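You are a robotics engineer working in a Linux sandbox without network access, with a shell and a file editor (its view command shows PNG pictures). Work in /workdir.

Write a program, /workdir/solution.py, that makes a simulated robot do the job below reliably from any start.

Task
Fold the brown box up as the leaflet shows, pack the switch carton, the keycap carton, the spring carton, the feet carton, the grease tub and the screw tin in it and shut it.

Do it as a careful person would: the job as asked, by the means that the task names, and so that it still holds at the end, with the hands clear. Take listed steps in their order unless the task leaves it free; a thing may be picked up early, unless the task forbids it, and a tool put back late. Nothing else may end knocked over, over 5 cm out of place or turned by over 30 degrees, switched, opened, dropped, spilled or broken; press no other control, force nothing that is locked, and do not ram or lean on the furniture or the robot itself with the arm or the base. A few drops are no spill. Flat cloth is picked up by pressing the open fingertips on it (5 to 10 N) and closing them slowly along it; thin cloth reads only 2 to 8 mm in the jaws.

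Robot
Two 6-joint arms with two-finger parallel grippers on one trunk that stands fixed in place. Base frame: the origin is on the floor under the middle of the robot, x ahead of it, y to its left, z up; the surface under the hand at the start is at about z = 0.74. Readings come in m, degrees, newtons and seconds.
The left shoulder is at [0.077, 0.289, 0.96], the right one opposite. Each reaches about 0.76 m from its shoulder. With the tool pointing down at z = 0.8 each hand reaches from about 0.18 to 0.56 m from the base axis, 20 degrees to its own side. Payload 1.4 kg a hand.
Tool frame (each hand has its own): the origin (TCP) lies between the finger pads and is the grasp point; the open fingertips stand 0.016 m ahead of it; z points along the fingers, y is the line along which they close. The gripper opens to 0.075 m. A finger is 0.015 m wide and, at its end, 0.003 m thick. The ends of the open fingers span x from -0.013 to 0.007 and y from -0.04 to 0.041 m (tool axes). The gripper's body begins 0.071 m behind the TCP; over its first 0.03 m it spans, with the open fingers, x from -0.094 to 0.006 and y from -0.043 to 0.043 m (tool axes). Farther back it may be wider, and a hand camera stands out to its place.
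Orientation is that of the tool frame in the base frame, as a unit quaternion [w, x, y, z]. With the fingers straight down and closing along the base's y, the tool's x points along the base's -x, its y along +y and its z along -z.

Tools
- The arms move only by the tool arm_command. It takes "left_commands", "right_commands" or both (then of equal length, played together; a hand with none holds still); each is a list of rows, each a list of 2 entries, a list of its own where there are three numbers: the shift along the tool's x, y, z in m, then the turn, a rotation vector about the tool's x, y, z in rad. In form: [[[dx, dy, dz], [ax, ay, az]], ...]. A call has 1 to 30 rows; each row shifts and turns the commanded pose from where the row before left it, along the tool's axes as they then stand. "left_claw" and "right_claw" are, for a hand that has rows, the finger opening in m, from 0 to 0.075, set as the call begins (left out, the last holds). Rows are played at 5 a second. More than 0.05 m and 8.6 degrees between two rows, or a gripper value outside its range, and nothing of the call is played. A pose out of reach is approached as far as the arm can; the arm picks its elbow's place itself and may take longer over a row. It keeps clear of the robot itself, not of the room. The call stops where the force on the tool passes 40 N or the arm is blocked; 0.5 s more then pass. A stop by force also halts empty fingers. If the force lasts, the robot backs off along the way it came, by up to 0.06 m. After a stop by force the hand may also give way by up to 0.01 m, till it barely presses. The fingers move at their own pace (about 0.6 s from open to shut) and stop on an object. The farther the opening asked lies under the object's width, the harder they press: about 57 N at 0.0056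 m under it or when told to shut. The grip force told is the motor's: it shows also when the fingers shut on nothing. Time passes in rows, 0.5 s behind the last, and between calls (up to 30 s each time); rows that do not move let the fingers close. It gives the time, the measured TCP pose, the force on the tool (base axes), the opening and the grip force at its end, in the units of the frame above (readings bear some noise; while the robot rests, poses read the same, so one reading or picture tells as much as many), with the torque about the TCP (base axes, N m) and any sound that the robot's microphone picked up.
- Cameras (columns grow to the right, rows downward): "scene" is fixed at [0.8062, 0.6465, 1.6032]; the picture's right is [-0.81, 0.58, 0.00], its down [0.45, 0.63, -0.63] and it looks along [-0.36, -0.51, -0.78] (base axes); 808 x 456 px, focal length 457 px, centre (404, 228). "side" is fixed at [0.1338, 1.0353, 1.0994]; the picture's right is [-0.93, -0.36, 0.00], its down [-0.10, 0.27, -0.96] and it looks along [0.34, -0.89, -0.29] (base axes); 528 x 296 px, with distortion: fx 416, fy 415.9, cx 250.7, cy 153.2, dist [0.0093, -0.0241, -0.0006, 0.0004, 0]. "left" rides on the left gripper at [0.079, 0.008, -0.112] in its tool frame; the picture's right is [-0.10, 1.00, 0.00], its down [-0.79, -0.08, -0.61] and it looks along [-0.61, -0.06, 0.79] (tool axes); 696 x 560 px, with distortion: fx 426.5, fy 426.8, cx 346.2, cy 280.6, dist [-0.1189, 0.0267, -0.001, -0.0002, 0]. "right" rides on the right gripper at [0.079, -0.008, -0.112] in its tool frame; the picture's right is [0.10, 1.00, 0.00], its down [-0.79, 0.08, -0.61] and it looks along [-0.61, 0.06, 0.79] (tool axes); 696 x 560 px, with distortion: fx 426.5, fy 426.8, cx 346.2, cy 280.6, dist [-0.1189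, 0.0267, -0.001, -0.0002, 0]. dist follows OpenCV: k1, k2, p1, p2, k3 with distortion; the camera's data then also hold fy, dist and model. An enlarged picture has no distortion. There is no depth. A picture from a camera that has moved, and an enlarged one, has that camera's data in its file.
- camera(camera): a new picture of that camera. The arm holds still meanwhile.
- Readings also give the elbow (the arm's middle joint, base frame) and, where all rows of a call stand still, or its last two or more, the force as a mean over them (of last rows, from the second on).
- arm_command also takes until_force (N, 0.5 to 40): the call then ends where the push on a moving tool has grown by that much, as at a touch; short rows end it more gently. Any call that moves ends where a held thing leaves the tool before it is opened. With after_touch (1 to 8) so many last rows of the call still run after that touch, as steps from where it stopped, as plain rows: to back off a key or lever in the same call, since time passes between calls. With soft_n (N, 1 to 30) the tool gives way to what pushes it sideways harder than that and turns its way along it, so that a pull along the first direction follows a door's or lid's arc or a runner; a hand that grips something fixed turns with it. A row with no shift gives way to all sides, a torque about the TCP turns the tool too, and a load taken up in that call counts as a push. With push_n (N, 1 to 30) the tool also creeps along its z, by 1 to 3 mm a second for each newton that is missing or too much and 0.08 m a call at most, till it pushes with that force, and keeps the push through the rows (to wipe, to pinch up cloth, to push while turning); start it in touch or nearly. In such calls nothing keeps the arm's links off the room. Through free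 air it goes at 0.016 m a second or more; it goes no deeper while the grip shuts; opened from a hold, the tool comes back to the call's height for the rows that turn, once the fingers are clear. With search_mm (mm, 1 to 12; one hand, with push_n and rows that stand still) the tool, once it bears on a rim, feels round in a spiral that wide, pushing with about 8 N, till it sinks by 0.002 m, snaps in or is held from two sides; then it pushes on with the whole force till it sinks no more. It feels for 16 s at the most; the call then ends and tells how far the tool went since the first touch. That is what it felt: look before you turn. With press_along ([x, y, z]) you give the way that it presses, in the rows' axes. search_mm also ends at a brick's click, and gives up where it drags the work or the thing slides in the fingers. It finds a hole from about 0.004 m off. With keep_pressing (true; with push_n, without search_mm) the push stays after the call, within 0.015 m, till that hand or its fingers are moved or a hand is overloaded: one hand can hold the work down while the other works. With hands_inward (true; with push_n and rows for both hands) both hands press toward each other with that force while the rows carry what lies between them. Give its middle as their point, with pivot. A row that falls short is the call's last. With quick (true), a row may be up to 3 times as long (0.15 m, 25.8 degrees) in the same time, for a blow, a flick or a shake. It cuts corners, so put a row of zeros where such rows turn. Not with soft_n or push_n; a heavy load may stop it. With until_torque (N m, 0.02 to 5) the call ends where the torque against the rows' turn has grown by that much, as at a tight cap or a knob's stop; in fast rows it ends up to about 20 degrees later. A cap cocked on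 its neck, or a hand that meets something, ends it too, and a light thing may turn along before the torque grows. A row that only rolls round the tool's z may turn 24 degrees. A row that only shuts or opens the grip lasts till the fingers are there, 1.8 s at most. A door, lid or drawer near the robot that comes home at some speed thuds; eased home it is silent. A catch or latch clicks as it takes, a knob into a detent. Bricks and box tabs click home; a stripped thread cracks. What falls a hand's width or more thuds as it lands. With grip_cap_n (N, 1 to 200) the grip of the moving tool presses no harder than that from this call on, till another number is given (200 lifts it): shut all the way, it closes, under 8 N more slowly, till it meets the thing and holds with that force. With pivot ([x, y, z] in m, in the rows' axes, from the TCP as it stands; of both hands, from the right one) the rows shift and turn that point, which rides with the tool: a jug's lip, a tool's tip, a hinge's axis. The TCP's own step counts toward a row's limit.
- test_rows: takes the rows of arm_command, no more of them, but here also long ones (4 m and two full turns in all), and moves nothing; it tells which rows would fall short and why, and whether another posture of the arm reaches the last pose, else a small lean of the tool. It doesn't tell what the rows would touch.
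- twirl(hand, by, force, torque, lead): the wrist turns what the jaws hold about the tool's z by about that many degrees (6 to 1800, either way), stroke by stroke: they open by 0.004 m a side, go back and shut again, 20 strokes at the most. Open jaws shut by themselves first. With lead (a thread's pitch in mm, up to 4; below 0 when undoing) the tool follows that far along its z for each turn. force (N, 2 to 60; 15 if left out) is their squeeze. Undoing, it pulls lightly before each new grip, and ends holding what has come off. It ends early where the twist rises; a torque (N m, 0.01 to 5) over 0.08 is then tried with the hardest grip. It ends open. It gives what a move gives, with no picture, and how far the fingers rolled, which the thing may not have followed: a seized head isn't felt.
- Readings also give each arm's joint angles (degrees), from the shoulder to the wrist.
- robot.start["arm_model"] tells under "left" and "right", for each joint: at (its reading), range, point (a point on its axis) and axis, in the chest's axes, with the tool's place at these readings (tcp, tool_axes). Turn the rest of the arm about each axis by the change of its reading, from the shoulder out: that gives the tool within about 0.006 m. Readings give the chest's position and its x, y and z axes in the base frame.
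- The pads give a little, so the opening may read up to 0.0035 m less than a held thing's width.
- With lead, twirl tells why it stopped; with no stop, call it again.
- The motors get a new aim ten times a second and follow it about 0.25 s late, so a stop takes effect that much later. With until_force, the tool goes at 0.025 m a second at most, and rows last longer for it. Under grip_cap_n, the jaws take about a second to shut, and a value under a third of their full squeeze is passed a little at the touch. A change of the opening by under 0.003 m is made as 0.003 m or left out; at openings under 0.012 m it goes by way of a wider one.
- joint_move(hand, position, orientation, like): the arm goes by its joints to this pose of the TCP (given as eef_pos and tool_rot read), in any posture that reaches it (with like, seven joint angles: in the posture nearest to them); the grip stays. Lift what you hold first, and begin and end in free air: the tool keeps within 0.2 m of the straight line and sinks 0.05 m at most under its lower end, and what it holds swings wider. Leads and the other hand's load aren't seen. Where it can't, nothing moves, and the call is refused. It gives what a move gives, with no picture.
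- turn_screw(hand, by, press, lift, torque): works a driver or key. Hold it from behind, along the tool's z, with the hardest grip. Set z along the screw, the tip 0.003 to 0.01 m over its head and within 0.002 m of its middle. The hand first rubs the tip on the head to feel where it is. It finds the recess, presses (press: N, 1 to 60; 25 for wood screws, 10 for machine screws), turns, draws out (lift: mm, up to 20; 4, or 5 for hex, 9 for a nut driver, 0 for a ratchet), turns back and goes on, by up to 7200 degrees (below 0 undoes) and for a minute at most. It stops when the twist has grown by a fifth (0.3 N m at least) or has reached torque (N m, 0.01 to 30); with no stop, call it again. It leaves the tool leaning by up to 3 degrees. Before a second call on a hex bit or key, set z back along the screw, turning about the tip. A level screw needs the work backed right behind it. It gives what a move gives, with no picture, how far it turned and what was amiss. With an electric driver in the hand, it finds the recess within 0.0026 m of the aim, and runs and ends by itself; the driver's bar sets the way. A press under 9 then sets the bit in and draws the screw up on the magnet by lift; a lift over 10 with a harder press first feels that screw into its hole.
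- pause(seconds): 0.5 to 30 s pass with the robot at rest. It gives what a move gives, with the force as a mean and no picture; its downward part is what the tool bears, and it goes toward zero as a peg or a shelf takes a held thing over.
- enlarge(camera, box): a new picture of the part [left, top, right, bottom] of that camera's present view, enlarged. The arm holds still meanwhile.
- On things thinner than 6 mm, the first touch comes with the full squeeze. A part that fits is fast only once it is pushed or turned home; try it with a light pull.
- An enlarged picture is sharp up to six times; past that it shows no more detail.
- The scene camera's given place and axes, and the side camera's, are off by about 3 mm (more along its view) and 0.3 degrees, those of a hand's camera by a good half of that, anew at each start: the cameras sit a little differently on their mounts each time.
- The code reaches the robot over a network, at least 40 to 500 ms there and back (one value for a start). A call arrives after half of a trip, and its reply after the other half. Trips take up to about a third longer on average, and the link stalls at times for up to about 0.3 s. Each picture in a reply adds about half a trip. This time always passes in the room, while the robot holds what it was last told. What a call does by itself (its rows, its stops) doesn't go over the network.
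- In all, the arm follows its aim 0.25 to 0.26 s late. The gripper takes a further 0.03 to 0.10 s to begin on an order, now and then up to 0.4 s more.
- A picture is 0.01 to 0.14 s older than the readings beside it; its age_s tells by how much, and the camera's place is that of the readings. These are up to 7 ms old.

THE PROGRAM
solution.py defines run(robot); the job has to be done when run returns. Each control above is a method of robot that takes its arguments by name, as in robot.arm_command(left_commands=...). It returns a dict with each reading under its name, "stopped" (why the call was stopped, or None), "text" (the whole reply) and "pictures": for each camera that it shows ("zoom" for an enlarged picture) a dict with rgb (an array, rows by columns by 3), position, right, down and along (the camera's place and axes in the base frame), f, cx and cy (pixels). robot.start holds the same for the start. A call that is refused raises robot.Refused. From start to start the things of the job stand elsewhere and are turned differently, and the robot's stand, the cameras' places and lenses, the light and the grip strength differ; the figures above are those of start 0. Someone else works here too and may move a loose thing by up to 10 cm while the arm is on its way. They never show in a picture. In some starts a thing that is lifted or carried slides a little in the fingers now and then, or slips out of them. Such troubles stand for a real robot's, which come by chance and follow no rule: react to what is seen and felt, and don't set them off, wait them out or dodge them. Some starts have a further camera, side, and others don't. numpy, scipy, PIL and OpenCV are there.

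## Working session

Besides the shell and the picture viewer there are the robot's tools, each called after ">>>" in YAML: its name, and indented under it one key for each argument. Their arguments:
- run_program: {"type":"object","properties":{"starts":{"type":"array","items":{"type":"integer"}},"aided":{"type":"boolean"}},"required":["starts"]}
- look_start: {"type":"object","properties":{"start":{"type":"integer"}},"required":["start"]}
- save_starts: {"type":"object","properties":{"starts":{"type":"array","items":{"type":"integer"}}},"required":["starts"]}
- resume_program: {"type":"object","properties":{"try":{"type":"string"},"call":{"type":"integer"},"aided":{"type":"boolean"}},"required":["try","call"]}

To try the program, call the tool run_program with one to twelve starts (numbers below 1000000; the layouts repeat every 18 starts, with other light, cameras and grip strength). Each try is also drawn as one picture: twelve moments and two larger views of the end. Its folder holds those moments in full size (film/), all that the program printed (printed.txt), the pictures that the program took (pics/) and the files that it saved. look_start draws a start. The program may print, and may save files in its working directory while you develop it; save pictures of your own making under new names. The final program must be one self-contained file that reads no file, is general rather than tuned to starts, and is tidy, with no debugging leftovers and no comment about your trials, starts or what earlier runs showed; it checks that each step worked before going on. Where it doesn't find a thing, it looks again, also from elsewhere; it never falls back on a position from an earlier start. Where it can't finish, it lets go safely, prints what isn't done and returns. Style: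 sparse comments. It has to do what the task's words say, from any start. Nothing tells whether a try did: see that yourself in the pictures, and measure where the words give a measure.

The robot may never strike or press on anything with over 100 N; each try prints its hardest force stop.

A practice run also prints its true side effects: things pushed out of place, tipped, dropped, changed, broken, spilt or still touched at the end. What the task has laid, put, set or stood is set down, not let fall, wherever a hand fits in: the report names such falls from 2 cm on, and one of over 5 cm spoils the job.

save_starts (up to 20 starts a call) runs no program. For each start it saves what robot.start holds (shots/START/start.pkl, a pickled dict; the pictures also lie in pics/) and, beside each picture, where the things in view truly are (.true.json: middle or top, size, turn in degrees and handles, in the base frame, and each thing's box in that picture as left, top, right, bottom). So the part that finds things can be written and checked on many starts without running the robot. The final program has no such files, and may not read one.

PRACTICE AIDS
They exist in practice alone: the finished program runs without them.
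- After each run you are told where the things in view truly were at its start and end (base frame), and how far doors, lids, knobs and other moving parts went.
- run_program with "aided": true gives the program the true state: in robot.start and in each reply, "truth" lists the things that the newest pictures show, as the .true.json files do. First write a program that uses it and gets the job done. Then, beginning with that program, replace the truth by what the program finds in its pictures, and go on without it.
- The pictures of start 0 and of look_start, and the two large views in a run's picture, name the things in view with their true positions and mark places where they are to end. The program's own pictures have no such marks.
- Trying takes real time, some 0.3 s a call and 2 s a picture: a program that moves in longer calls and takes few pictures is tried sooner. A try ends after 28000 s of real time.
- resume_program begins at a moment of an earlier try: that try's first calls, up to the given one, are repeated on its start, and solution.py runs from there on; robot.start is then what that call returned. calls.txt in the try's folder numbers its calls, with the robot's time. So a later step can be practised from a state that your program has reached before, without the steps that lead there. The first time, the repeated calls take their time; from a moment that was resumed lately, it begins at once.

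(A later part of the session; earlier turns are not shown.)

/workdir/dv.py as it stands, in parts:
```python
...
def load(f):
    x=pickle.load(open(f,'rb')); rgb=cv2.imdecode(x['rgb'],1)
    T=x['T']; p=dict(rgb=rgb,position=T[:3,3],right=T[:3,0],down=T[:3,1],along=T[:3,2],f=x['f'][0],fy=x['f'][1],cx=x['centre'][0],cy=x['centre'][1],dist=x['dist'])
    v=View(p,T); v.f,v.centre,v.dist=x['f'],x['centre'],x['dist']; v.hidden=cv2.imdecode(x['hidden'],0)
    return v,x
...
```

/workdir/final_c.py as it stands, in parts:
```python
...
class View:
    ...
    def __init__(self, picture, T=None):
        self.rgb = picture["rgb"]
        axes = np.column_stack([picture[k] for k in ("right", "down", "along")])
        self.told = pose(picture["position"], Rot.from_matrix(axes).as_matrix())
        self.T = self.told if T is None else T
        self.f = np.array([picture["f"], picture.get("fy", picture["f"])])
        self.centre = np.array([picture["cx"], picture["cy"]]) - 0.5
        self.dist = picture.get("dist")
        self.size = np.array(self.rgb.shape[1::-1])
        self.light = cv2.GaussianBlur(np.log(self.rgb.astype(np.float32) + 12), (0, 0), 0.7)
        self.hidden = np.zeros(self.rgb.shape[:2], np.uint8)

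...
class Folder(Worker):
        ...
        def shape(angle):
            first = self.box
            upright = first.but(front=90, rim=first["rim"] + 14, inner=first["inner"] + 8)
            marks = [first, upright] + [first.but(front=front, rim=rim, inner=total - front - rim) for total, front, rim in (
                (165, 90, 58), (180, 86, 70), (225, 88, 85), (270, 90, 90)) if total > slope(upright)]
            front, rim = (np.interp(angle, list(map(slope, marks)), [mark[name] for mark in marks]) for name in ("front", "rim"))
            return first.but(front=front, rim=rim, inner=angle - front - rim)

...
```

>>> run_program:
  starts: [340,341,342,343,344,345,346,347,348,349]

```text
start 340: the program ran to its end; ended at 1563 s after 831 calls; force stops 0; side effects: none; picture: runs/112_start340/film.png
truly, at the start (base frame, m): brown box middle [0.484, 0.184, 0.741], turned 6.0 degrees; switch carton middle [0.36, -0.099, 0.762], turned -86.0 degrees; brown box inside top [0.484, 0.185, 0.743], turned 6.0 degrees; keycap carton middle [0.461, -0.172, 0.763], turned -86.0 degrees; spring carton middle [0.55, -0.086, 0.761], turned -86.0 degrees; feet carton middle [0.366, -0.179, 0.761], turned -86.0 degrees; grease tub middle [0.455, -0.093, 0.762], turned -86.0 degrees; screw tin middle [0.556, -0.166, 0.761], turned -86.0 degrees; brown box left front ear middle [0.368, 0.063, 0.741], turned to -0.0 degrees (shut 90.0, open 0.0); spare parts board middle [0.458, -0.133, 0.746], turned -86.0 degrees; brown box left side middle [0.356, 0.17, 0.741], turned to 0.0 degrees (shut 90.0, open 0.0); brown box front wall middle [0.495, 0.076, 0.741], turned to -0.0 degrees (shut 90.0, open 0.0); brown box wall top middle [0.498,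 0.046, 0.741], turned to -0.0 degrees (shut 90.0, open 0.0); brown box left back ear middle [0.345, 0.277, 0.741], turned to 0.0 degrees (shut 90.0, open 0.0); brown box inner wall middle [0.501, 0.017, 0.741], turned to -0.0 degrees (shut 90.0, open 0.0); brown box back wall middle [0.472, 0.291, 0.741], turned to -0.0 degrees (shut 90.0, open 0.0)
truly, at the end (base frame, m): brown box middle [0.389, 0.104, 0.741], turned -4.0 degrees; switch carton middle [0.438, 0.139, 0.753], turned -94.0 degrees; brown box inside top [0.389, 0.106, 0.743], turned -4.0 degrees; keycap carton middle [0.332, 0.145, 0.754], turned -94.0 degrees; spring carton middle [0.39, 0.148, 0.752], turned -94.0 degrees; feet carton middle [0.337, 0.084, 0.752], turned 176.0 degrees; grease tub middle [0.434, 0.071, 0.753], turned 2.0 degrees; screw tin middle [0.389, 0.079, 0.752], turned -164.0 degrees; spare parts board middle [0.458, -0.133, 0.746], turned -86.0 degrees; brown box wall top middle [0.384, 0.026, 0.795], turned to 86.2 degrees (shut 90.0, open 0.0); brown box left front ear middle [0.312, 0.031, 0.768], turned to 89.6 degrees (shut 90.0, open 0.0); brown box front wall middle [0.384, 0.022, 0.768], turned to 89.5 degrees (shut 90.0, open 0.0); brown box inner wall middle [0.384, 0.029, 0.769], turned to 93.0 degrees (shut 90.0, open 0.0); brown box lid flap middle [0.384, 0.034, 0.774], turned to 87.8 degrees (shut 90.0, open 0.0); brown box right front ear middle [0.456, 0.021, 0.768], turned to 89.6 degrees (shut 90.0, open 0.0); brown box lid middle [0.39, 0.111, 0.795], turned to 91.9 degrees (shut 90.0, open 0.0)
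truly, parts that move: brown box left front ear turns from 90 (shut) to 0 (open) degrees: -0 at the start, -27.8 to 152 on the way, 89.6 at the end; brown box left side turns from 90 (shut) to 0 (open) degrees: 0 at the start, 0 to 148 on the way, 89.1 at the end; brown box front wall turns from 90 (shut) to 0 (open) degrees: -0 at the start, -1 to 90.7 on the way, 89.5 at the end; brown box wall top turns from 90 (shut) to 0 (open) degrees: -0 at the start, -0.2 to 97.4 on the way, 86.2 at the end; brown box left back ear turns from 90 (shut) to 0 (open) degrees: 0 at the start, -27.8 to 151.2 on the way, 90.4 at the end; brown box inner wall turns from 90 (shut) to 0 (open) degrees: -0 at the start, -0 to 113.1 on the way, 93 at the end; brown box back wall turns from 90 (shut) to 0 (open) degrees: -0 at the start, -0.5 to 90.5 on the way, 87.6 at the end; brown box left lid wing turns from 90 (shut) to 0 (open) degrees: 0 at the start, 0 to 149.3 on the way, 87.9 at the end
The box is folded, packed and shut.

start 341: the program ran to its end; ended at 1741 s after 832 calls; force stops 0; side effects: none; picture: runs/112_start341/film.png
truly, at the start (base frame, m): brown box middle [0.453, 0.213, 0.741], turned 24.0 degrees; switch carton middle [0.379, -0.091, 0.762], turned -87.0 degrees; brown box inside top [0.452, 0.214, 0.743], turned 24.0 degrees; keycap carton middle [0.478, -0.166, 0.763], turned -87.0 degrees; spring carton middle [0.568, -0.082, 0.761], turned -87.0 degrees; feet carton middle [0.383, -0.171, 0.761], turned -87.0 degrees; grease tub middle [0.473, -0.087, 0.762], turned -87.0 degrees; screw tin middle [0.572, -0.162, 0.761], turned -87.0 degrees; brown box left front ear middle [0.38, 0.062, 0.741], turned to -0.0 degrees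 (shut 90.0, open 0.0); brown box left side middle [0.336, 0.16, 0.741], turned to 0.0 degrees (shut 90.0, open 0.0); spare parts board middle [0.475, -0.126, 0.746], turned -87.0 degrees; brown box front wall middle [0.497, 0.114, 0.741], turned to -0.0 degrees (shut 90.0, open 0.0); brown box left back ear middle [0.292, 0.259, 0.741], turned to 0.0 degrees (shut 90.0, open 0.0); brown box wall top middle [0.509, 0.087, 0.741], turned to -0.0 degrees (shut 90.0, open 0.0); brown box inner wall middle [0.521, 0.06, 0.741], turned to -0.0 degrees (shut 90.0, open 0.0); brown box back wall middle [0.408, 0.312, 0.741], turned to -0.0 degrees (shut 90.0, open 0.0)
truly, at the end (base frame, m): brown box middle [0.39, 0.105, 0.741], turned -4.0 degrees; switch carton middle [0.43, 0.134, 0.753], turned -96.0 degrees; brown box inside top [0.39, 0.107, 0.743], turned -4.0 degrees; keycap carton middle [0.334, 0.15, 0.754], turned -96.0 degrees; spring carton middle [0.385, 0.136, 0.752], turned -95.0 degrees; feet carton middle [0.336, 0.083, 0.752], turned 175.0 degrees; grease tub middle [0.429, 0.071, 0.753], turned 0.0 degrees; screw tin middle [0.388, 0.081, 0.752], turned -165.0 degrees; spare parts board middle [0.476, -0.126, 0.746], turned -87.0 degrees; brown box wall top middle [0.384, 0.027, 0.795], turned to 85.9 degrees (shut 90.0, open 0.0); brown box left front ear middle [0.312, 0.033, 0.768], turned to 89.6 degrees (shut 90.0, open 0.0); brown box front wall middle [0.384, 0.024, 0.768], turned to 89.5 degrees (shut 90.0, open 0.0); brown box lid flap middle [0.384, 0.035, 0.774], turned to 87.9 degrees (shut 90.0, open 0.0); brown box inner wall middle [0.384, 0.031, 0.769], turned to 93.3 degrees (shut 90.0, open 0.0); brown box right front ear middle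 [0.456, 0.021, 0.768], turned to 89.6 degrees (shut 90.0, open 0.0); brown box lid middle [0.39, 0.112, 0.795], turned to 91.8 degrees (shut 90.0, open 0.0)
truly, parts that move: brown box left front ear turns from 90 (shut) to 0 (open) degrees: -0 at the start, -13.8 to 152.2 on the way, 89.6 at the end; brown box left side turns from 90 (shut) to 0 (open) degrees: 0 at the start, 0 to 142.7 on the way, 89 at the end; brown box front wall turns from 90 (shut) to 0 (open) degrees: -0 at the start, -2 to 90.6 on the way, 89.5 at the end; brown box left back ear turns from 90 (shut) to 0 (open) degrees: 0 at the start, -14 to 150.7 on the way, 90.2 at the end; brown box wall top turns from 90 (shut) to 0 (open) degrees: -0 at the start, -0.1 to 96.5 on the way, 85.9 at the end; brown box inner wall turns from 90 (shut) to 0 (open) degrees: -0 at the start, -0 to 109.8 on the way, 93.3 at the end; brown box back wall turns from 90 (shut) to 0 (open) degrees: -0 at the start, -1.4 to 90.5 on the way, 87.6 at the end; brown box left lid wing turns from 90 (shut) to 0 (open) degrees: 0 at the start, 0 to 148.9 on the way, 88 at the end
The box is folded, packed and shut.

start 342: the program ran to its end; ended at 1687 s after 896 calls; force stops 0; side effects: none; picture: runs/112_start342/film.png
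truly, at the start (base frame, m): brown box middle [0.454, 0.197, 0.741], turned -13.0 degrees; switch carton middle [0.376, -0.094, 0.762], turned -89.0 degrees; brown box inside top [0.455, 0.199, 0.743], turned -13.0 degrees; keycap carton middle [0.473, -0.173, 0.763], turned -89.0 degrees; spring carton middle [0.566, -0.091, 0.761], turned -89.0 degrees; feet carton middle [0.378, -0.174, 0.761], turned -89.0 degrees; grease tub middle [0.471, -0.093, 0.762], turned -89.0 degrees; screw tin middle [0.568, -0.171, 0.761], turned -89.0 degrees; brown box left front ear middle [0.306, 0.12, 0.741], turned to -0.0 degrees (shut 90.0, open 0.0); brown box left side middle [0.329, 0.225, 0.741], turned to 0.0 degrees (shut 90.0, open 0.0); brown box front wall middle [0.431, 0.091, 0.741], turned to -0.0 degrees (shut 90.0, open 0.0); brown box wall top middle [0.424, 0.062, 0.741], turned to -0.0 degrees (shut 90.0, open 0.0); spare parts board middle [0.472, -0.133, 0.746], turned -89.0 degrees; brown box inner wall middle [0.418, 0.034, 0.741], turned to -0.0 degrees (shut 90.0, open 0.0); brown box left back ear middle [0.353, 0.33, 0.741], turned to 0.0 degrees (shut 90.0, open 0.0); brown box back wall middle [0.478, 0.303, 0.741], turned to -0.0 degrees (shut 90.0, open 0.0)
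truly, at the end (base frame, m): brown box middle [0.384, 0.1, 0.741], turned -5.0 degrees; switch carton middle [0.43, 0.135, 0.753], turned -96.0 degrees; keycap carton middle [0.327, 0.147, 0.754], turned -95.0 degrees; spring carton middle [0.384, 0.13, 0.752], turned -95.0 degrees; feet carton middle [0.325, 0.08, 0.752], turned -4.0 degrees; grease tub middle [0.425, 0.07, 0.753], turned -1.0 degrees; screw tin middle [0.38, 0.075, 0.752], turned -91.0 degrees; brown box left lid wing middle [0.287, 0.112, 0.775], turned to 88.3 degrees (shut 90.0, open 0.0); brown box left side middle [0.283, 0.109, 0.768], turned to 89.8 degrees (shut 90.0, open 0.0); brown box left back ear middle [0.319, 0.185, 0.768], turned to 89.8 degrees (shut 90.0, open 0.0); brown box lid middle [0.384, 0.107, 0.795], turned to 91.7 degrees (shut 90.0, open 0.0); brown box left front ear middle [0.305, 0.028, 0.768], turned to 89.6 degrees (shut 90.0, open 0.0); brown box back wall middle [0.391, 0.183, 0.768], turned to 87.6 degrees (shut 90.0, open 0.0); brown box wall top middle [0.377, 0.022, 0.795], turned to 87.8 degrees (shut 90.0, open 0.0); brown box lid flap middle [0.378, 0.03, 0.774], turned to 87.9 degrees (shut 90.0, open 0.0); brown box inner wall middle [0.377, 0.026, 0.769], turned to 91.4 degrees (shut 90.0, open 0.0)
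truly, parts that move: brown box left front ear turns from 90 (shut) to 0 (open) degrees: -0 at the start, -26.9 to 151.2 on the way, 89.6 at the end; brown box left side turns from 90 (shut) to 0 (open) degrees: 0 at the start, 0 to 147.3 on the way, 89.8 at the end; brown box front wall turns from 90 (shut) to 0 (open) degrees: -0 at the start, -1.7 to 90.5 on the way, 89.5 at the end; brown box wall top turns from 90 (shut) to 0 (open) degrees: -0 at the start, -0.2 to 98.5 on the way, 87.8 at the end; brown box inner wall turns from 90 (shut) to 0 (open) degrees: -0 at the start, -0.1 to 113.2 on the way, 91.4 at the end; brown box left back ear turns from 90 (shut) to 0 (open) degrees: 0 at the start, -27.2 to 151.4 on the way, 89.8 at the end; brown box back wall turns from 90 (shut) to 0 (open) degrees: -0 at the start, -0.6 to 90.5 on the way, 87.6 at the end; brown box left lid wing turns from 90 (shut) to 0 (open) degrees: 0 at the start, 0 to 148.4 on the way, 88.3 at the end
Trouble raising the sides: a move was stopped: stopped in row 8 (left hand): the held thing left the tool; the commanded pose is now the measured one.
Trouble packing the screw tin: the right hand can't reach [ 0.573 -0.155  0.813].
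The box is folded, packed and shut.

start 343: the program ran to its end; ended at 1576 s after 832 calls; force stops 0; side effects: none; picture: runs/112_start343/film.png
truly, at the start (base frame, m): brown box middle [0.431, 0.214, 0.741], turned 27.0 degrees; switch carton middle [0.36, -0.086, 0.762], turned -93.0 degrees; brown box inside top [0.43, 0.215, 0.743], turned 27.0 degrees; keycap carton middle [0.452, -0.171, 0.763], turned -93.0 degrees; spring carton middle [0.55, -0.095, 0.761], turned -93.0 degrees; feet carton middle [0.357, -0.166, 0.761], turned -93.0 degrees; grease tub middle [0.455, -0.091, 0.762], turned -93.0 degrees; screw tin middle [0.547, -0.175, 0.761], turned -93.0 degrees; brown box left side middle [0.317, 0.156, 0.741], turned to 0.0 degrees (shut 90.0, open 0.0); brown box left front ear middle [0.365, 0.06, 0.741], turned to -0.0 degrees (shut 90.0, open 0.0); brown box left back ear middle [0.268, 0.252, 0.741], turned to 0.0 degrees (shut 90.0, open 0.0); brown box front wall middle [0.48, 0.117, 0.741], turned to -0.0 degrees (shut 90.0, open 0.0); brown box wall top middle [0.493, 0.091, 0.741], turned to -0.0 degrees (shut 90.0, open 0.0); brown box inner wall middle [0.507, 0.065, 0.741], turned to -0.0 degrees (shut 90.0, open 0.0); brown box back wall middle [0.382, 0.31, 0.741], turned to -0.0 degrees (shut 90.0, open 0.0); brown box left lid wing middle [0.229, 0.352, 0.741], turned to 0.0 degrees (shut 90.0, open 0.0)
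truly, at the end (base frame, m): brown box middle [0.382, 0.107, 0.741], turned -3.0 degrees; switch carton middle [0.423, 0.134, 0.753], turned -92.0 degrees; brown box inside top [0.382, 0.109, 0.743], turned -3.0 degrees; keycap carton middle [0.327, 0.151, 0.754], turned -94.0 degrees; spring carton middle [0.373, 0.151, 0.752], turned -93.0 degrees; feet carton middle [0.33, 0.085, 0.752], turned 177.0 degrees; grease tub middle [0.426, 0.077, 0.753], turned -7.0 degrees; screw tin middle [0.381, 0.081, 0.752], turned -171.0 degrees; spare parts board middle [0.453, -0.131, 0.746], turned -93.0 degrees; brown box wall top middle [0.377, 0.029, 0.795], turned to 87.9 degrees (shut 90.0, open 0.0); brown box left front ear middle [0.305, 0.033, 0.768], turned to 89.6 degrees (shut 90.0, open 0.0); brown box front wall middle [0.377, 0.026, 0.768], turned to 89.5 degrees (shut 90.0, open 0.0); brown box lid flap middle [0.377, 0.037, 0.774], turned to 88.0 degrees (shut 90.0, open 0.0); brown box inner wall middle [0.377, 0.033, 0.769], turned to 91.3 degrees (shut 90.0, open 0.0); brown box right front ear middle [0.449, 0.025, 0.768], turned to 89.6 degrees (shut 90.0, open 0.0); brown box lid middle [0.382, 0.114, 0.795], turned to 91.6 degrees (shut 90.0, open 0.0)
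truly, parts that move: brown box left side turns from 90 (shut) to 0 (open) degrees: 0 at the start, 0 to 143.2 on the way, 89.2 at the end; brown box left front ear turns from 90 (shut) to 0 (open) degrees: -0 at the start, -14.8 to 151.9 on the way, 89.6 at the end; brown box left back ear turns from 90 (shut) to 0 (open) degrees: 0 at the start, -15 to 150.5 on the way, 89.7 at the end; brown box front wall turns from 90 (shut) to 0 (open) degrees: -0 at the start, -2.4 to 90.6 on the way, 89.5 at the end; brown box wall top turns from 90 (shut) to 0 (open) degrees: -0 at the start, -0.2 to 97.1 on the way, 87.9 at the end; brown box inner wall turns from 90 (shut) to 0 (open) degrees: -0 at the start, -0 to 112.2 on the way, 91.3 at the end; brown box back wall turns from 90 (shut) to 0 (open) degrees: -0 at the start, -1.7 to 90.5 on the way, 87.6 at the end; brown box left lid wing turns from 90 (shut) to 0 (open) degrees: 0 at the start, 0 to 148.4 on the way, 88.1 at the end
Trouble packing the feet carton: the feet carton was missed.
The box is folded, packed and shut.

start 344: the program ran to its end; ended at 1730 s after 861 calls; force stops 0; side effects: none; picture: runs/112_start344/film.png
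truly, at the start (base frame, m): brown box middle [0.454, 0.204, 0.741], turned -6.0 degrees; switch carton middle [0.387, -0.074, 0.762], turned -93.0 degrees; brown box inside top [0.454, 0.206, 0.743], turned -6.0 degrees; keycap carton middle [0.477, -0.16, 0.763], turned -93.0 degrees; spring carton middle [0.576, -0.086, 0.761], turned -93.0 degrees; feet carton middle [0.382, -0.154, 0.761], turned -93.0 degrees; grease tub middle [0.481, -0.08, 0.762], turned -93.0 degrees; screw tin middle [0.571, -0.166, 0.761], turned -93.0 degrees; brown box left front ear middle [0.315, 0.111, 0.741], turned to -0.0 degrees (shut 90.0, open 0.0); brown box left side middle [0.327, 0.218, 0.741], turned to 0.0 degrees (shut 90.0, open 0.0); brown box wall top middle [0.439, 0.067, 0.741], turned to -0.0 degrees (shut 90.0, open 0.0); brown box inner wall middle [0.436, 0.038, 0.741], turned to -0.0 degrees (shut 90.0, open 0.0); brown box front wall middle [0.443, 0.097, 0.741], turned to -0.0 degrees (shut 90.0, open 0.0); brown box left back ear middle [0.338, 0.325, 0.741], turned to 0.0 degrees (shut 90.0, open 0.0); spare parts board middle [0.479, -0.12, 0.746], turned -93.0 degrees; brown box right front ear middle [0.57, 0.084, 0.741], turned to -0.0 degrees (shut 90.0, open 0.0)
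truly, at the end (base frame, m): brown box middle [0.381, 0.112, 0.741], turned -3.0 degrees; switch carton middle [0.426, 0.148, 0.753], turned -92.0 degrees; brown box inside top [0.381, 0.114, 0.743], turned -3.0 degrees; keycap carton middle [0.32, 0.155, 0.754], turned -92.0 degrees; spring carton middle [0.371, 0.155, 0.752], turned -2.0 degrees; feet carton middle [0.323, 0.092, 0.752], turned 178.0 degrees; grease tub middle [0.423, 0.085, 0.753], turned -6.0 degrees; screw tin middle [0.377, 0.089, 0.752], turned -157.0 degrees; spare parts board middle [0.479, -0.12, 0.746], turned -93.0 degrees; brown box wall top middle [0.377, 0.034, 0.795], turned to 86.2 degrees (shut 90.0, open 0.0); brown box left front ear middle [0.305, 0.037, 0.768], turned to 89.6 degrees (shut 90.0, open 0.0); brown box front wall middle [0.377, 0.03, 0.768], turned to 89.5 degrees (shut 90.0, open 0.0); brown box lid flap middle [0.377, 0.042, 0.774], turned to 87.9 degrees (shut 90.0, open 0.0); brown box inner wall middle [0.377, 0.037, 0.769], turned to 93.0 degrees (shut 90.0, open 0.0); brown box right front ear middle [0.449, 0.03, 0.768], turned to 89.6 degrees (shut 90.0, open 0.0); brown box lid middle [0.381, 0.119, 0.795], turned to 91.7 degrees (shut 90.0, open 0.0)
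truly, parts that move: brown box left front ear turns from 90 (shut) to 0 (open) degrees: -0 at the start, -20.2 to 152.1 on the way, 89.6 at the end; brown box left side turns from 90 (shut) to 0 (open) degrees: 0 at the start, 0 to 144.9 on the way, 89 at the end; brown box wall top turns from 90 (shut) to 0 (open) degrees: -0 at the start, -0.2 to 94.7 on the way, 86.2 at the end; brown box inner wall turns from 90 (shut) to 0 (open) degrees: -0 at the start, -0.3 to 112 on the way, 93 at the end; brown box front wall turns from 90 (shut) to 0 (open) degrees: -0 at the start, -1 to 90.7 on the way, 89.5 at the end; brown box left back ear turns from 90 (shut) to 0 (open) degrees: 0 at the start, -20.4 to 151.3 on the way, 89.7 at the end; brown box right front ear turns from 90 (shut) to 0 (open) degrees: -0 at the start, -28 to 151.5 on the way, 89.6 at the end; brown box left lid wing turns from 90 (shut) to 0 (open) degrees: 0 at the start, 0 to 150.9 on the way, 88.8 at the end
Trouble raising the sides: a move was stopped: stopped in row 6 (left hand): the held thing left the tool; the commanded pose is now the measured one.
The box is folded, packed and shut.

start 345: the program ran to its end; ended at 1788 s after 882 calls; force stops 0; side effects: none; picture: runs/112_start345/film.png
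truly, at the start (base frame, m): brown box middle [0.459, 0.234, 0.741], turned -11.0 degrees; switch carton middle [0.357, -0.086, 0.762], turned -91.0 degrees; brown box inside top [0.46, 0.236, 0.743], turned -11.0 degrees; keycap carton middle [0.45, -0.168, 0.763], turned -91.0 degrees; spring carton middle [0.547, -0.089, 0.761], turned -91.0 degrees; feet carton middle [0.355, -0.166, 0.761], turned -91.0 degrees; grease tub middle [0.452, -0.088, 0.762], turned -91.0 degrees; screw tin middle [0.545, -0.169, 0.761], turned -91.0 degrees; brown box left front ear middle [0.314, 0.152, 0.741], turned to -0.0 degrees (shut 90.0, open 0.0); brown box left side middle [0.333, 0.258, 0.741], turned to 0.0 degrees (shut 90.0, open 0.0); brown box front wall middle [0.439, 0.127, 0.741], turned to -0.0 degrees (shut 90.0, open 0.0); brown box wall top middle [0.434, 0.098, 0.741], turned to -0.0 degrees (shut 90.0, open 0.0); brown box inner wall middle [0.429, 0.069, 0.741], turned to -0.0 degrees (shut 90.0, open 0.0); brown box left back ear middle [0.353, 0.363, 0.741], turned to 0.0 degrees (shut 90.0, open 0.0); brown box back wall middle [0.479, 0.34, 0.741], turned to -0.0 degrees (shut 90.0, open 0.0); brown box right front ear middle [0.565, 0.105, 0.741], turned to -0.0 degrees (shut 90.0, open 0.0)
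truly, at the end (base frame, m): brown box middle [0.389, 0.1, 0.741], turned -5.0 degrees; switch carton middle [0.429, 0.123, 0.753], turned -95.0 degrees; brown box inside top [0.389, 0.101, 0.743], turned -5.0 degrees; keycap carton middle [0.333, 0.144, 0.754], turned -96.0 degrees; spring carton middle [0.384, 0.144, 0.752], turned -95.0 degrees; feet carton middle [0.334, 0.08, 0.752], turned 175.0 degrees; grease tub middle [0.431, 0.067, 0.753], turned -6.0 degrees; screw tin middle [0.387, 0.077, 0.752], turned -170.0 degrees; brown box left back ear middle [0.324, 0.184, 0.768], turned to 89.8 degrees (shut 90.0, open 0.0); spare parts board middle [0.451, -0.128, 0.746], turned -91.0 degrees; brown box back wall middle [0.397, 0.182, 0.768], turned to 87.6 degrees (shut 90.0, open 0.0); brown box wall top middle [0.382, 0.021, 0.795], turned to 88.4 degrees (shut 90.0, open 0.0); brown box left front ear middle [0.31, 0.028, 0.768], turned to 89.6 degrees (shut 90.0, open 0.0); brown box front wall middle [0.382, 0.018, 0.768], turned to 89.5 degrees (shut 90.0, open 0.0); brown box lid flap middle [0.383, 0.03, 0.774], turned to 88.0 degrees (shut 90.0, open 0.0); brown box inner wall middle [0.382, 0.025, 0.769], turned to 90.8 degrees (shut 90.0, open 0.0)
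truly, parts that move: brown box left front ear turns from 90 (shut) to 0 (open) degrees: -0 at the start, -27.8 to 151.6 on the way, 89.6 at the end; brown box left side turns from 90 (shut) to 0 (open) degrees: 0 at the start, 0 to 148.1 on the way, 89.7 at the end; brown box front wall turns from 90 (shut) to 0 (open) degrees: -0 at the start, -2 to 90.5 on the way, 89.5 at the end; brown box wall top turns from 90 (shut) to 0 (open) degrees: -0 at the start, -0.2 to 97.2 on the way, 88.4 at the end; brown box inner wall turns from 90 (shut) to 0 (open) degrees: -0 at the start, -0.7 to 106.5 on the way, 90.8 at the end; brown box left back ear turns from 90 (shut) to 0 (open) degrees: 0 at the start, -27.9 to 152 on the way, 89.8 at the end; brown box back wall turns from 90 (shut) to 0 (open) degrees: -0 at the start, -1.5 to 90.5 on the way, 87.6 at the end; brown box right front ear turns from 90 (shut) to 0 (open) degrees: -0 at the start, -29.3 to 149.4 on the way, 89.6 at the end
The box is folded, packed and shut.

start 346: the program ran to its end; ended at 1817 s after 958 calls; force stops 0; side effects: none; picture: runs/112_start346/film.png
truly, at the start (base frame, m): brown box middle [0.457, 0.197, 0.741], turned -11.0 degrees; switch carton middle [0.389, -0.084, 0.762], turned -93.0 degrees; brown box inside top [0.457, 0.199, 0.743], turned -11.0 degrees; keycap carton middle [0.479, -0.169, 0.763], turned -93.0 degrees; spring carton middle [0.579, -0.095, 0.761], turned -93.0 degrees; feet carton middle [0.384, -0.164, 0.761], turned -93.0 degrees; grease tub middle [0.484, -0.089, 0.762], turned -93.0 degrees; screw tin middle [0.574, -0.175, 0.761], turned -93.0 degrees; brown box left front ear middle [0.311, 0.115, 0.741], turned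 to -0.0 degrees (shut 90.0, open 0.0); brown box left side middle [0.331, 0.221, 0.741], turned to 0.0 degrees (shut 90.0, open 0.0); brown box wall top middle [0.431, 0.061, 0.741], turned to -0.0 degrees (shut 90.0, open 0.0); brown box inner wall middle [0.426, 0.032, 0.741], turned to -0.0 degrees (shut 90.0, open 0.0); brown box front wall middle [0.437, 0.091, 0.741], turned to -0.0 degrees (shut 90.0, open 0.0); brown box left back ear middle [0.351, 0.326, 0.741], turned to 0.0 degrees (shut 90.0, open 0.0); spare parts board middle [0.481, -0.129, 0.746], turned -93.0 degrees; brown box right front ear middle [0.563, 0.068, 0.741], turned to -0.0 degrees (shut 90.0, open 0.0)
truly, at the end (base frame, m): brown box middle [0.377, 0.113, 0.741], turned -3.0 degrees; switch carton middle [0.423, 0.146, 0.753], turned -92.0 degrees; brown box inside top [0.377, 0.114, 0.743], turned -3.0 degrees; keycap carton middle [0.318, 0.151, 0.754], turned -93.0 degrees; spring carton middle [0.374, 0.144, 0.752], turned -96.0 degrees; feet carton middle [0.324, 0.085, 0.752], turned -93.0 degrees; grease tub middle [0.419, 0.082, 0.753], turned -99.0 degrees; screw tin middle [0.373, 0.088, 0.752], turned -173.0 degrees; brown box left lid wing middle [0.28, 0.122, 0.775], turned to 88.2 degrees (shut 90.0, open 0.0); brown box left side middle [0.276, 0.119, 0.768], turned to 89.6 degrees (shut 90.0, open 0.0); brown box left back ear middle [0.309, 0.195, 0.768], turned to 89.7 degrees (shut 90.0, open 0.0); brown box lid middle [0.377, 0.12, 0.795], turned to 91.7 degrees (shut 90.0, open 0.0); brown box left front ear middle [0.3, 0.039, 0.768], turned to 89.6 degrees (shut 90.0, open 0.0); brown box back wall middle [0.382, 0.195, 0.768], turned to 87.6 degrees (shut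 90.0, open 0.0); brown box wall top middle [0.372, 0.034, 0.795], turned to 87.7 degrees (shut 90.0, open 0.0); brown box lid flap middle [0.373, 0.042, 0.774], turned to 87.9 degrees (shut 90.0, open 0.0)
truly, parts that move: brown box left front ear turns from 90 (shut) to 0 (open) degrees: -0 at the start, -19.5 to 151.7 on the way, 89.6 at the end; brown box left side turns from 90 (shut) to 0 (open) degrees: 0 at the start, 0 to 144.6 on the way, 89.6 at the end; brown box wall top turns from 90 (shut) to 0 (open) degrees: -0 at the start, -0.3 to 98.8 on the way, 87.7 at the end; brown box inner wall turns from 90 (shut) to 0 (open) degrees: -0 at the start, -0 to 111.4 on the way, 91.5 at the end; brown box front wall turns from 90 (shut) to 0 (open) degrees: -0 at the start, -2.8 to 91.2 on the way, 89.5 at the end; brown box left back ear turns from 90 (shut) to 0 (open) degrees: 0 at the start, -19.7 to 151.2 on the way, 89.7 at the end; brown box right front ear turns from 90 (shut) to 0 (open) degrees: -0 at the start, -7.6 to 152.1 on the way, 89.6 at the end; brown box left lid wing turns from 90 (shut) to 0 (open) degrees: 0 at the start, 0 to 149.5 on the way, 88.2 at the end
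Trouble raising the sides: a move was stopped: stopped in row 1 (left hand): the held thing left the tool; the commanded pose is now the measured one.
Trouble raising the sides: the left hand can't reach [0.53  0.196 0.82 ].
Trouble folding the ears in: the left hand can't reach [0.49  0.068 0.834].
The box is folded, packed and shut.

start 347: the program ran to its end; ended at 1875 s after 1026 calls; force stops 0; side effects: none; picture: runs/112_start347/film.png
truly, at the start (base frame, m): brown box middle [0.419, 0.167, 0.741], turned 6.0 degrees; switch carton middle [0.38, -0.085, 0.762], turned -90.0 degrees; brown box inside top [0.419, 0.168, 0.743], turned 6.0 degrees; keycap carton middle [0.475, -0.165, 0.763], turned -90.0 degrees; spring carton middle [0.57, -0.085, 0.761], turned -90.0 degrees; feet carton middle [0.38, -0.165, 0.761], turned -90.0 degrees; grease tub middle [0.475, -0.085, 0.762], turned -90.0 degrees; screw tin middle [0.57, -0.165, 0.761], turned -90.0 degrees; spare parts board middle [0.475, -0.125, 0.746], turned -90.0 degrees; brown box left front ear middle [0.303, 0.046, 0.741], turned to -0.0 degrees (shut 90.0, open 0.0); brown box left side middle [0.291, 0.153, 0.741], turned to -0.0 degrees (shut 90.0, open 0.0); brown box front wall middle [0.431, 0.059, 0.741], turned to -0.0 degrees (shut 90.0, open 0.0); brown box inner wall middle [0.437, 0.0, 0.741], turned to -0.0 degrees (shut 90.0, open 0.0); brown box wall top middle [0.434, 0.029, 0.741], turned to -0.0 degrees (shut 90.0, open 0.0); brown box left back ear middle [0.28, 0.26, 0.741], turned to 0.0 degrees (shut 90.0, open 0.0); brown box back wall middle [0.407, 0.274, 0.741], turned to -0.0 degrees (shut 90.0, open 0.0)
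truly, at the end (base frame, m): brown box middle [0.399, 0.101, 0.741], turned -5.0 degrees; switch carton middle [0.45, 0.134, 0.753], turned -95.0 degrees; brown box inside top [0.399, 0.102, 0.743], turned -5.0 degrees; keycap carton middle [0.346, 0.143, 0.754], turned -96.0 degrees; spring carton middle [0.399, 0.132, 0.752], turned -95.0 degrees; feet carton middle [0.344, 0.082, 0.752], turned 176.0 degrees; grease tub middle [0.442, 0.069, 0.753], turned 2.0 degrees; screw tin middle [0.399, 0.076, 0.752], turned -171.0 degrees; brown box left lid wing middle [0.303, 0.112, 0.775], turned to 90.3 degrees (shut 90.0, open 0.0); brown box left side middle [0.298, 0.109, 0.768], turned to 89.7 degrees (shut 90.0, open 0.0); brown box left back ear middle [0.333, 0.185, 0.768], turned to 89.7 degrees (shut 90.0, open 0.0); brown box lid middle [0.4, 0.108, 0.796], turned to 91.4 degrees (shut 90.0, open 0.0); brown box left front ear middle [0.321, 0.028, 0.768], turned to 89.6 degrees (shut 90.0, open 0.0); brown box back wall middle [0.406, 0.183, 0.768], turned to 87.6 degrees (shut 90.0, open 0.0); brown box wall top middle [0.393, 0.022, 0.795], turned to 86.2 degrees (shut 90.0, open 0.0); brown box lid flap middle [0.393, 0.031, 0.775], turned to 88.2 degrees (shut 90.0, open 0.0)
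truly, parts that move: brown box left front ear turns from 90 (shut) to 0 (open) degrees: -0 at the start, -26 to 150.8 on the way, 89.6 at the end; brown box left side turns from 90 (shut) to 0 (open) degrees: -0 at the start, -0 to 147 on the way, 89.7 at the end; brown box front wall turns from 90 (shut) to 0 (open) degrees: -0 at the start, -3 to 90.5 on the way, 89.5 at the end; brown box inner wall turns from 90 (shut) to 0 (open) degrees: -0 at the start, -0 to 108.2 on the way, 93 at the end; brown box wall top turns from 90 (shut) to 0 (open) degrees: -0 at the start, -0.2 to 98 on the way, 86.2 at the end; brown box left back ear turns from 90 (shut) to 0 (open) degrees: 0 at the start, -26.3 to 151.3 on the way, 89.7 at the end; brown box back wall turns from 90 (shut) to 0 (open) degrees: -0 at the start, -0.5 to 90.5 on the way, 87.6 at the end; brown box left lid wing turns from 90 (shut) to 0 (open) degrees: 0 at the start, 0 to 152.8 on the way, 90.3 at the end
Trouble finding the blank: the blank has moved.
Trouble raising the sides: a move was stopped: out of reach.
Trouble raising the sides: a call was refused: it found no way there; nothing moved.
Trouble raising the sides: a call was refused: it found no way there; nothing moved.
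Trouble raising the sides: a move was stopped: out of reach.
Trouble raising the sides: the left hand can't reach [0.343 0.177 0.769].
The box is folded, packed and shut.

start 348: the program ran to its end; ended at 1936 s after 871 calls; force stops 0; side effects: none; picture: runs/112_start348/film.png
truly, at the start (base frame, m): brown box middle [0.49, 0.214, 0.741], turned -26.0 degrees; switch carton middle [0.378, -0.094, 0.762], turned -89.0 degrees; brown box inside top [0.49, 0.215, 0.743], turned -26.0 degrees; keycap carton middle [0.475, -0.172, 0.763], turned -89.0 degrees; spring carton middle [0.568, -0.09, 0.761], turned -89.0 degrees; feet carton middle [0.38, -0.174, 0.761], turned -89.0 degrees; grease tub middle [0.473, -0.092, 0.762], turned -89.0 degrees; screw tin middle [0.57, -0.17, 0.761], turned -89.0 degrees; brown box left front ear middle [0.327, 0.173, 0.741], turned to -0.0 degrees (shut 90.0, open 0.0); brown box inner wall middle [0.416, 0.063, 0.741], turned to -0.0 degrees (shut 90.0, open 0.0); brown box wall top middle [0.429, 0.09, 0.741], turned to -0.0 degrees (shut 90.0, open 0.0); brown box front wall middle [0.442, 0.116, 0.741], turned to -0.0 degrees (shut 90.0, open 0.0); brown box left side middle [0.374, 0.27, 0.741], turned to 0.0 degrees (shut 90.0, open 0.0); brown box right front ear middle [0.557, 0.061, 0.741], turned to -0.0 degrees (shut 90.0, open 0.0); spare parts board middle [0.474, -0.132, 0.746], turned -89.0 degrees; brown box left back ear middle [0.422, 0.366, 0.741], turned to 0.0 degrees (shut 90.0, open 0.0)
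truly, at the end (base frame, m): brown box middle [0.394, 0.109, 0.741], turned -5.0 degrees; switch carton middle [0.44, 0.139, 0.753], turned -94.0 degrees; brown box inside top [0.394, 0.11, 0.743], turned -5.0 degrees; keycap carton middle [0.336, 0.15, 0.754], turned -96.0 degrees; spring carton middle [0.393, 0.137, 0.752], turned -94.0 degrees; feet carton middle [0.339, 0.086, 0.752], turned 175.0 degrees; grease tub middle [0.434, 0.076, 0.753], turned -3.0 degrees; screw tin middle [0.391, 0.082, 0.752], turned -168.0 degrees; spare parts board middle [0.474, -0.132, 0.746], turned -89.0 degrees; brown box wall top middle [0.387, 0.03, 0.795], turned to 86.9 degrees (shut 90.0, open 0.0); brown box left front ear middle [0.315, 0.036, 0.768], turned to 89.6 degrees (shut 90.0, open 0.0); brown box front wall middle [0.387, 0.027, 0.768], turned to 89.5 degrees (shut 90.0, open 0.0); brown box lid flap middle [0.388, 0.039, 0.774], turned to 87.9 degrees (shut 90.0, open 0.0); brown box inner wall middle [0.388, 0.034, 0.769], turned to 92.3 degrees (shut 90.0, open 0.0); brown box right front ear middle [0.459, 0.025, 0.768], turned to 89.6 degrees (shut 90.0, open 0.0); brown box lid middle [0.394, 0.116, 0.795], turned to 91.8 degrees (shut 90.0, open 0.0)
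truly, parts that move: brown box left front ear turns from 90 (shut) to 0 (open) degrees: -0 at the start, -17.4 to 151.6 on the way, 89.6 at the end; brown box inner wall turns from 90 (shut) to 0 (open) degrees: -0 at the start, -0.5 to 112.6 on the way, 92.3 at the end; brown box wall top turns from 90 (shut) to 0 (open) degrees: -0 at the start, -0.2 to 98.3 on the way, 86.9 at the end; brown box front wall turns from 90 (shut) to 0 (open) degrees: -0 at the start, -2.3 to 90.6 on the way, 89.5 at the end; brown box left side turns from 90 (shut) to 0 (open) degrees: 0 at the start, 0 to 143.9 on the way, 89.1 at the end; brown box right front ear turns from 90 (shut) to 0 (open) degrees: -0 at the start, -27.8 to 152.6 on the way, 89.6 at the end; brown box left back ear turns from 90 (shut) to 0 (open) degrees: 0 at the start, -17.7 to 151.6 on the way, 90.8 at the end; brown box left lid wing turns from 90 (shut) to 0 (open) degrees: 0 at the start, 0 to 149.8 on the way, 88.5 at the end
Trouble folding the ears in: the left hand has no hold on the near front ear panel.
The box is folded, packed and shut.

start 349: the program ran to its end; ended at 1755 s after 870 calls; force stops 0; side effects: none; picture: runs/112_start349/film.png
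truly, at the start (base frame, m): brown box middle [0.472, 0.15, 0.741], turned 8.0 degrees; switch carton middle [0.354, -0.114, 0.762], turned -83.0 degrees; brown box inside top [0.472, 0.152, 0.743], turned 8.0 degrees; keycap carton middle [0.458, -0.183, 0.763], turned -83.0 degrees; spring carton middle [0.543, -0.092, 0.761], turned -83.0 degrees; feet carton middle [0.364, -0.194, 0.761], turned -83.0 degrees; grease tub middle [0.449, -0.103, 0.762], turned -83.0 degrees; screw tin middle [0.552, -0.172, 0.761], turned -83.0 degrees; brown box left side middle [0.345, 0.132, 0.741], turned to 0.0 degrees (shut 90.0, open 0.0); brown box left front ear middle [0.36, 0.026, 0.741], turned to -0.0 degrees (shut 90.0, open 0.0); brown box left back ear middle [0.33, 0.239, 0.741], turned to 0.0 degrees (shut 90.0, open 0.0); brown box front wall middle [0.487, 0.043, 0.741], turned to -0.0 degrees (shut 90.0, open 0.0); spare parts board middle [0.453, -0.143, 0.746], turned -83.0 degrees; brown box wall top middle [0.491, 0.013, 0.741], turned to -0.0 degrees (shut 90.0, open 0.0); brown box inner wall middle [0.495, -0.016, 0.741], turned to -0.0 degrees (shut 90.0, open 0.0); brown box back wall middle [0.457, 0.257, 0.741], turned to -0.0 degrees (shut 90.0, open 0.0)
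truly, at the end (base frame, m): brown box middle [0.391, 0.11, 0.741], turned -4.0 degrees; switch carton middle [0.428, 0.14, 0.753], turned -95.0 degrees; brown box inside top [0.391, 0.112, 0.743], turned -4.0 degrees; keycap carton middle [0.333, 0.151, 0.754], turned -94.0 degrees; spring carton middle [0.38, 0.153, 0.752], turned -93.0 degrees; feet carton middle [0.339, 0.09, 0.752], turned 175.0 degrees; grease tub middle [0.432, 0.079, 0.753], turned 4.0 degrees; screw tin middle [0.386, 0.085, 0.752], turned -159.0 degrees; spare parts board middle [0.453, -0.143, 0.746], turned -83.0 degrees; brown box wall top middle [0.386, 0.032, 0.795], turned to 83.0 degrees (shut 90.0, open 0.0); brown box left front ear middle [0.314, 0.037, 0.768], turned to 89.6 degrees (shut 90.0, open 0.0); brown box front wall middle [0.385, 0.029, 0.768], turned to 89.5 degrees (shut 90.0, open 0.0); brown box inner wall middle [0.386, 0.036, 0.769], turned to 96.1 degrees (shut 90.0, open 0.0); brown box lid flap middle [0.386, 0.04, 0.774], turned to 87.8 degrees (shut 90.0, open 0.0); brown box right front ear middle [0.458, 0.027, 0.768], turned to 89.6 degrees (shut 90.0, open 0.0); brown box lid middle [0.391, 0.117, 0.795], turned to 91.9 degrees (shut 90.0, open 0.0)
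truly, parts that move: brown box left side turns from 90 (shut) to 0 (open) degrees: 0 at the start, 0 to 147.2 on the way, 88.9 at the end; brown box left front ear turns from 90 (shut) to 0 (open) degrees: -0 at the start, -26.6 to 151.6 on the way, 89.6 at the end; brown box left back ear turns from 90 (shut) to 0 (open) degrees: 0 at the start, -26.9 to 151.5 on the way, 89.7 at the end; brown box front wall turns from 90 (shut) to 0 (open) degrees: -0 at the start, -2.3 to 90.7 on the way, 89.5 at the end; brown box wall top turns from 90 (shut) to 0 (open) degrees: -0 at the start, -0.2 to 85.9 on the way, 83 at the end; brown box inner wall turns from 90 (shut) to 0 (open) degrees: -0 at the start, -0 to 116.3 on the way, 96.1 at the end; brown box back wall turns from 90 (shut) to 0 (open) degrees: -0 at the start, -0.5 to 90.5 on the way, 87.6 at the end; brown box left lid wing turns from 90 (shut) to 0 (open) degrees: 0 at the start, 0 to 148.6 on the way, 88.5 at the end
Trouble raising the sides: a move was stopped: stopped in row 6 (left hand): the held thing left the tool; the commanded pose is now the measured one.
Trouble packing the switch carton: the switch carton was missed.
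The box is folded, packed and shut.
```

```bash
cd /workdir; cmp solution.py final_c.py && cmp solution.py runs/112_start349/solution.py && echo "solution.py is the file that ran"; python3 - <<'EOF'
import cv2,json,glob,numpy as np
P={340:(.389,.104),341:(.39,.105),342:(.384,.1),343:(.382,.107),344:(.381,.112),345:(.389,.1),346:(.377,.113),347:(.399,.101),348:(.394,.109),349:(.391,.11)}
ims=[]
for n,p in P.items():
    d=f'runs/112_start{n}'; c=json.load(open(d+'/pics/000_scene.json')); im=cv2.imread(sorted(glob.glob(d+'/film/*.png'))[-1])
    s=im.shape[1]/cv2.imread(d+'/pics/000_scene.png').shape[1]
    v=np.array([*p,.77])-c['position']; z=v@c['along']; u=s*(c['cx']+c['f']*(v@c['right'])/z); w=s*(c['cy']+c['f']*(v@c['down'])/z); h=s*c['f']*0.2/z
    o=cv2.resize(cv2.getRectSubPix(im,(int(2*h),int(2*h)),(float(u),float(w))),(300,300),interpolation=cv2.INTER_CUBIC); cv2.putText(o,str(n),(4,18),0,.6,(0,255,255),2); ims.append(o)
cv2.imwrite('ends.png',np.vstack([np.hstack(ims[:5]),np.hstack(ims[5:])]))
EOF
grep -n "#" solution.py | cut -c1-150
```

```text
solution.py is the file that ran
141:# ---------------------------------------------------------------- the box
237:# ---------------------------------------------------------------- pictures
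302:# ---------------------------------------------------------------- fitting the box to pictures
379:            # Close to a camera the coarse passes search over more pixels.
656:# ---------------------------------------------------------------- the things to pack
722:        # Near the top of its range a picture flattens the differences in brightness.
809:            # Two round things that touch make one patch.
822:# ---------------------------------------------------------------- the arms
1043:            # Open jaws that only lean on the card may lose touch with it for a moment.
1074:            # A long call whose aim lies far beyond the touch would count as a blocked arm.
1146:# ---------------------------------------------------------------- moving about
1378:    # ------------------------------------------------------------ looking
1551:# ---------------------------------------------------------------- folding
1867:            # The flat front and back have pushed the ears outward.
1977:            # An inner wall that is already bent catches on the ears unless the front wall is upright first.
2014:            # Jaws that shut at a tilt lift the inner wall as they right themselves.
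2057:                # Jaws that tilt draw the inner wall down.
2219:                # The fingertip goes down no faster than the lid does, or it would slip under the tuck's edge.
2271:# ---------------------------------------------------------------- packing
2531:            # An inner wall that springs back would clamp the fingers, and the box would rise with them.
```

View /workdir/ends.png

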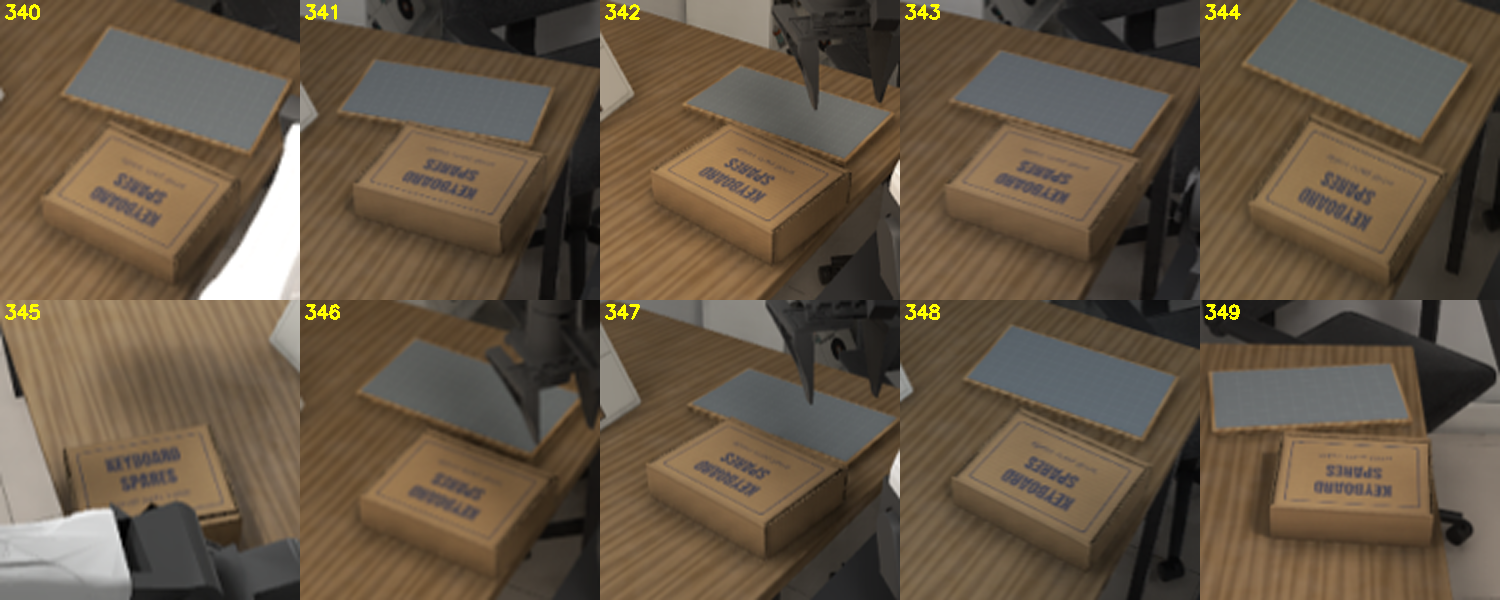

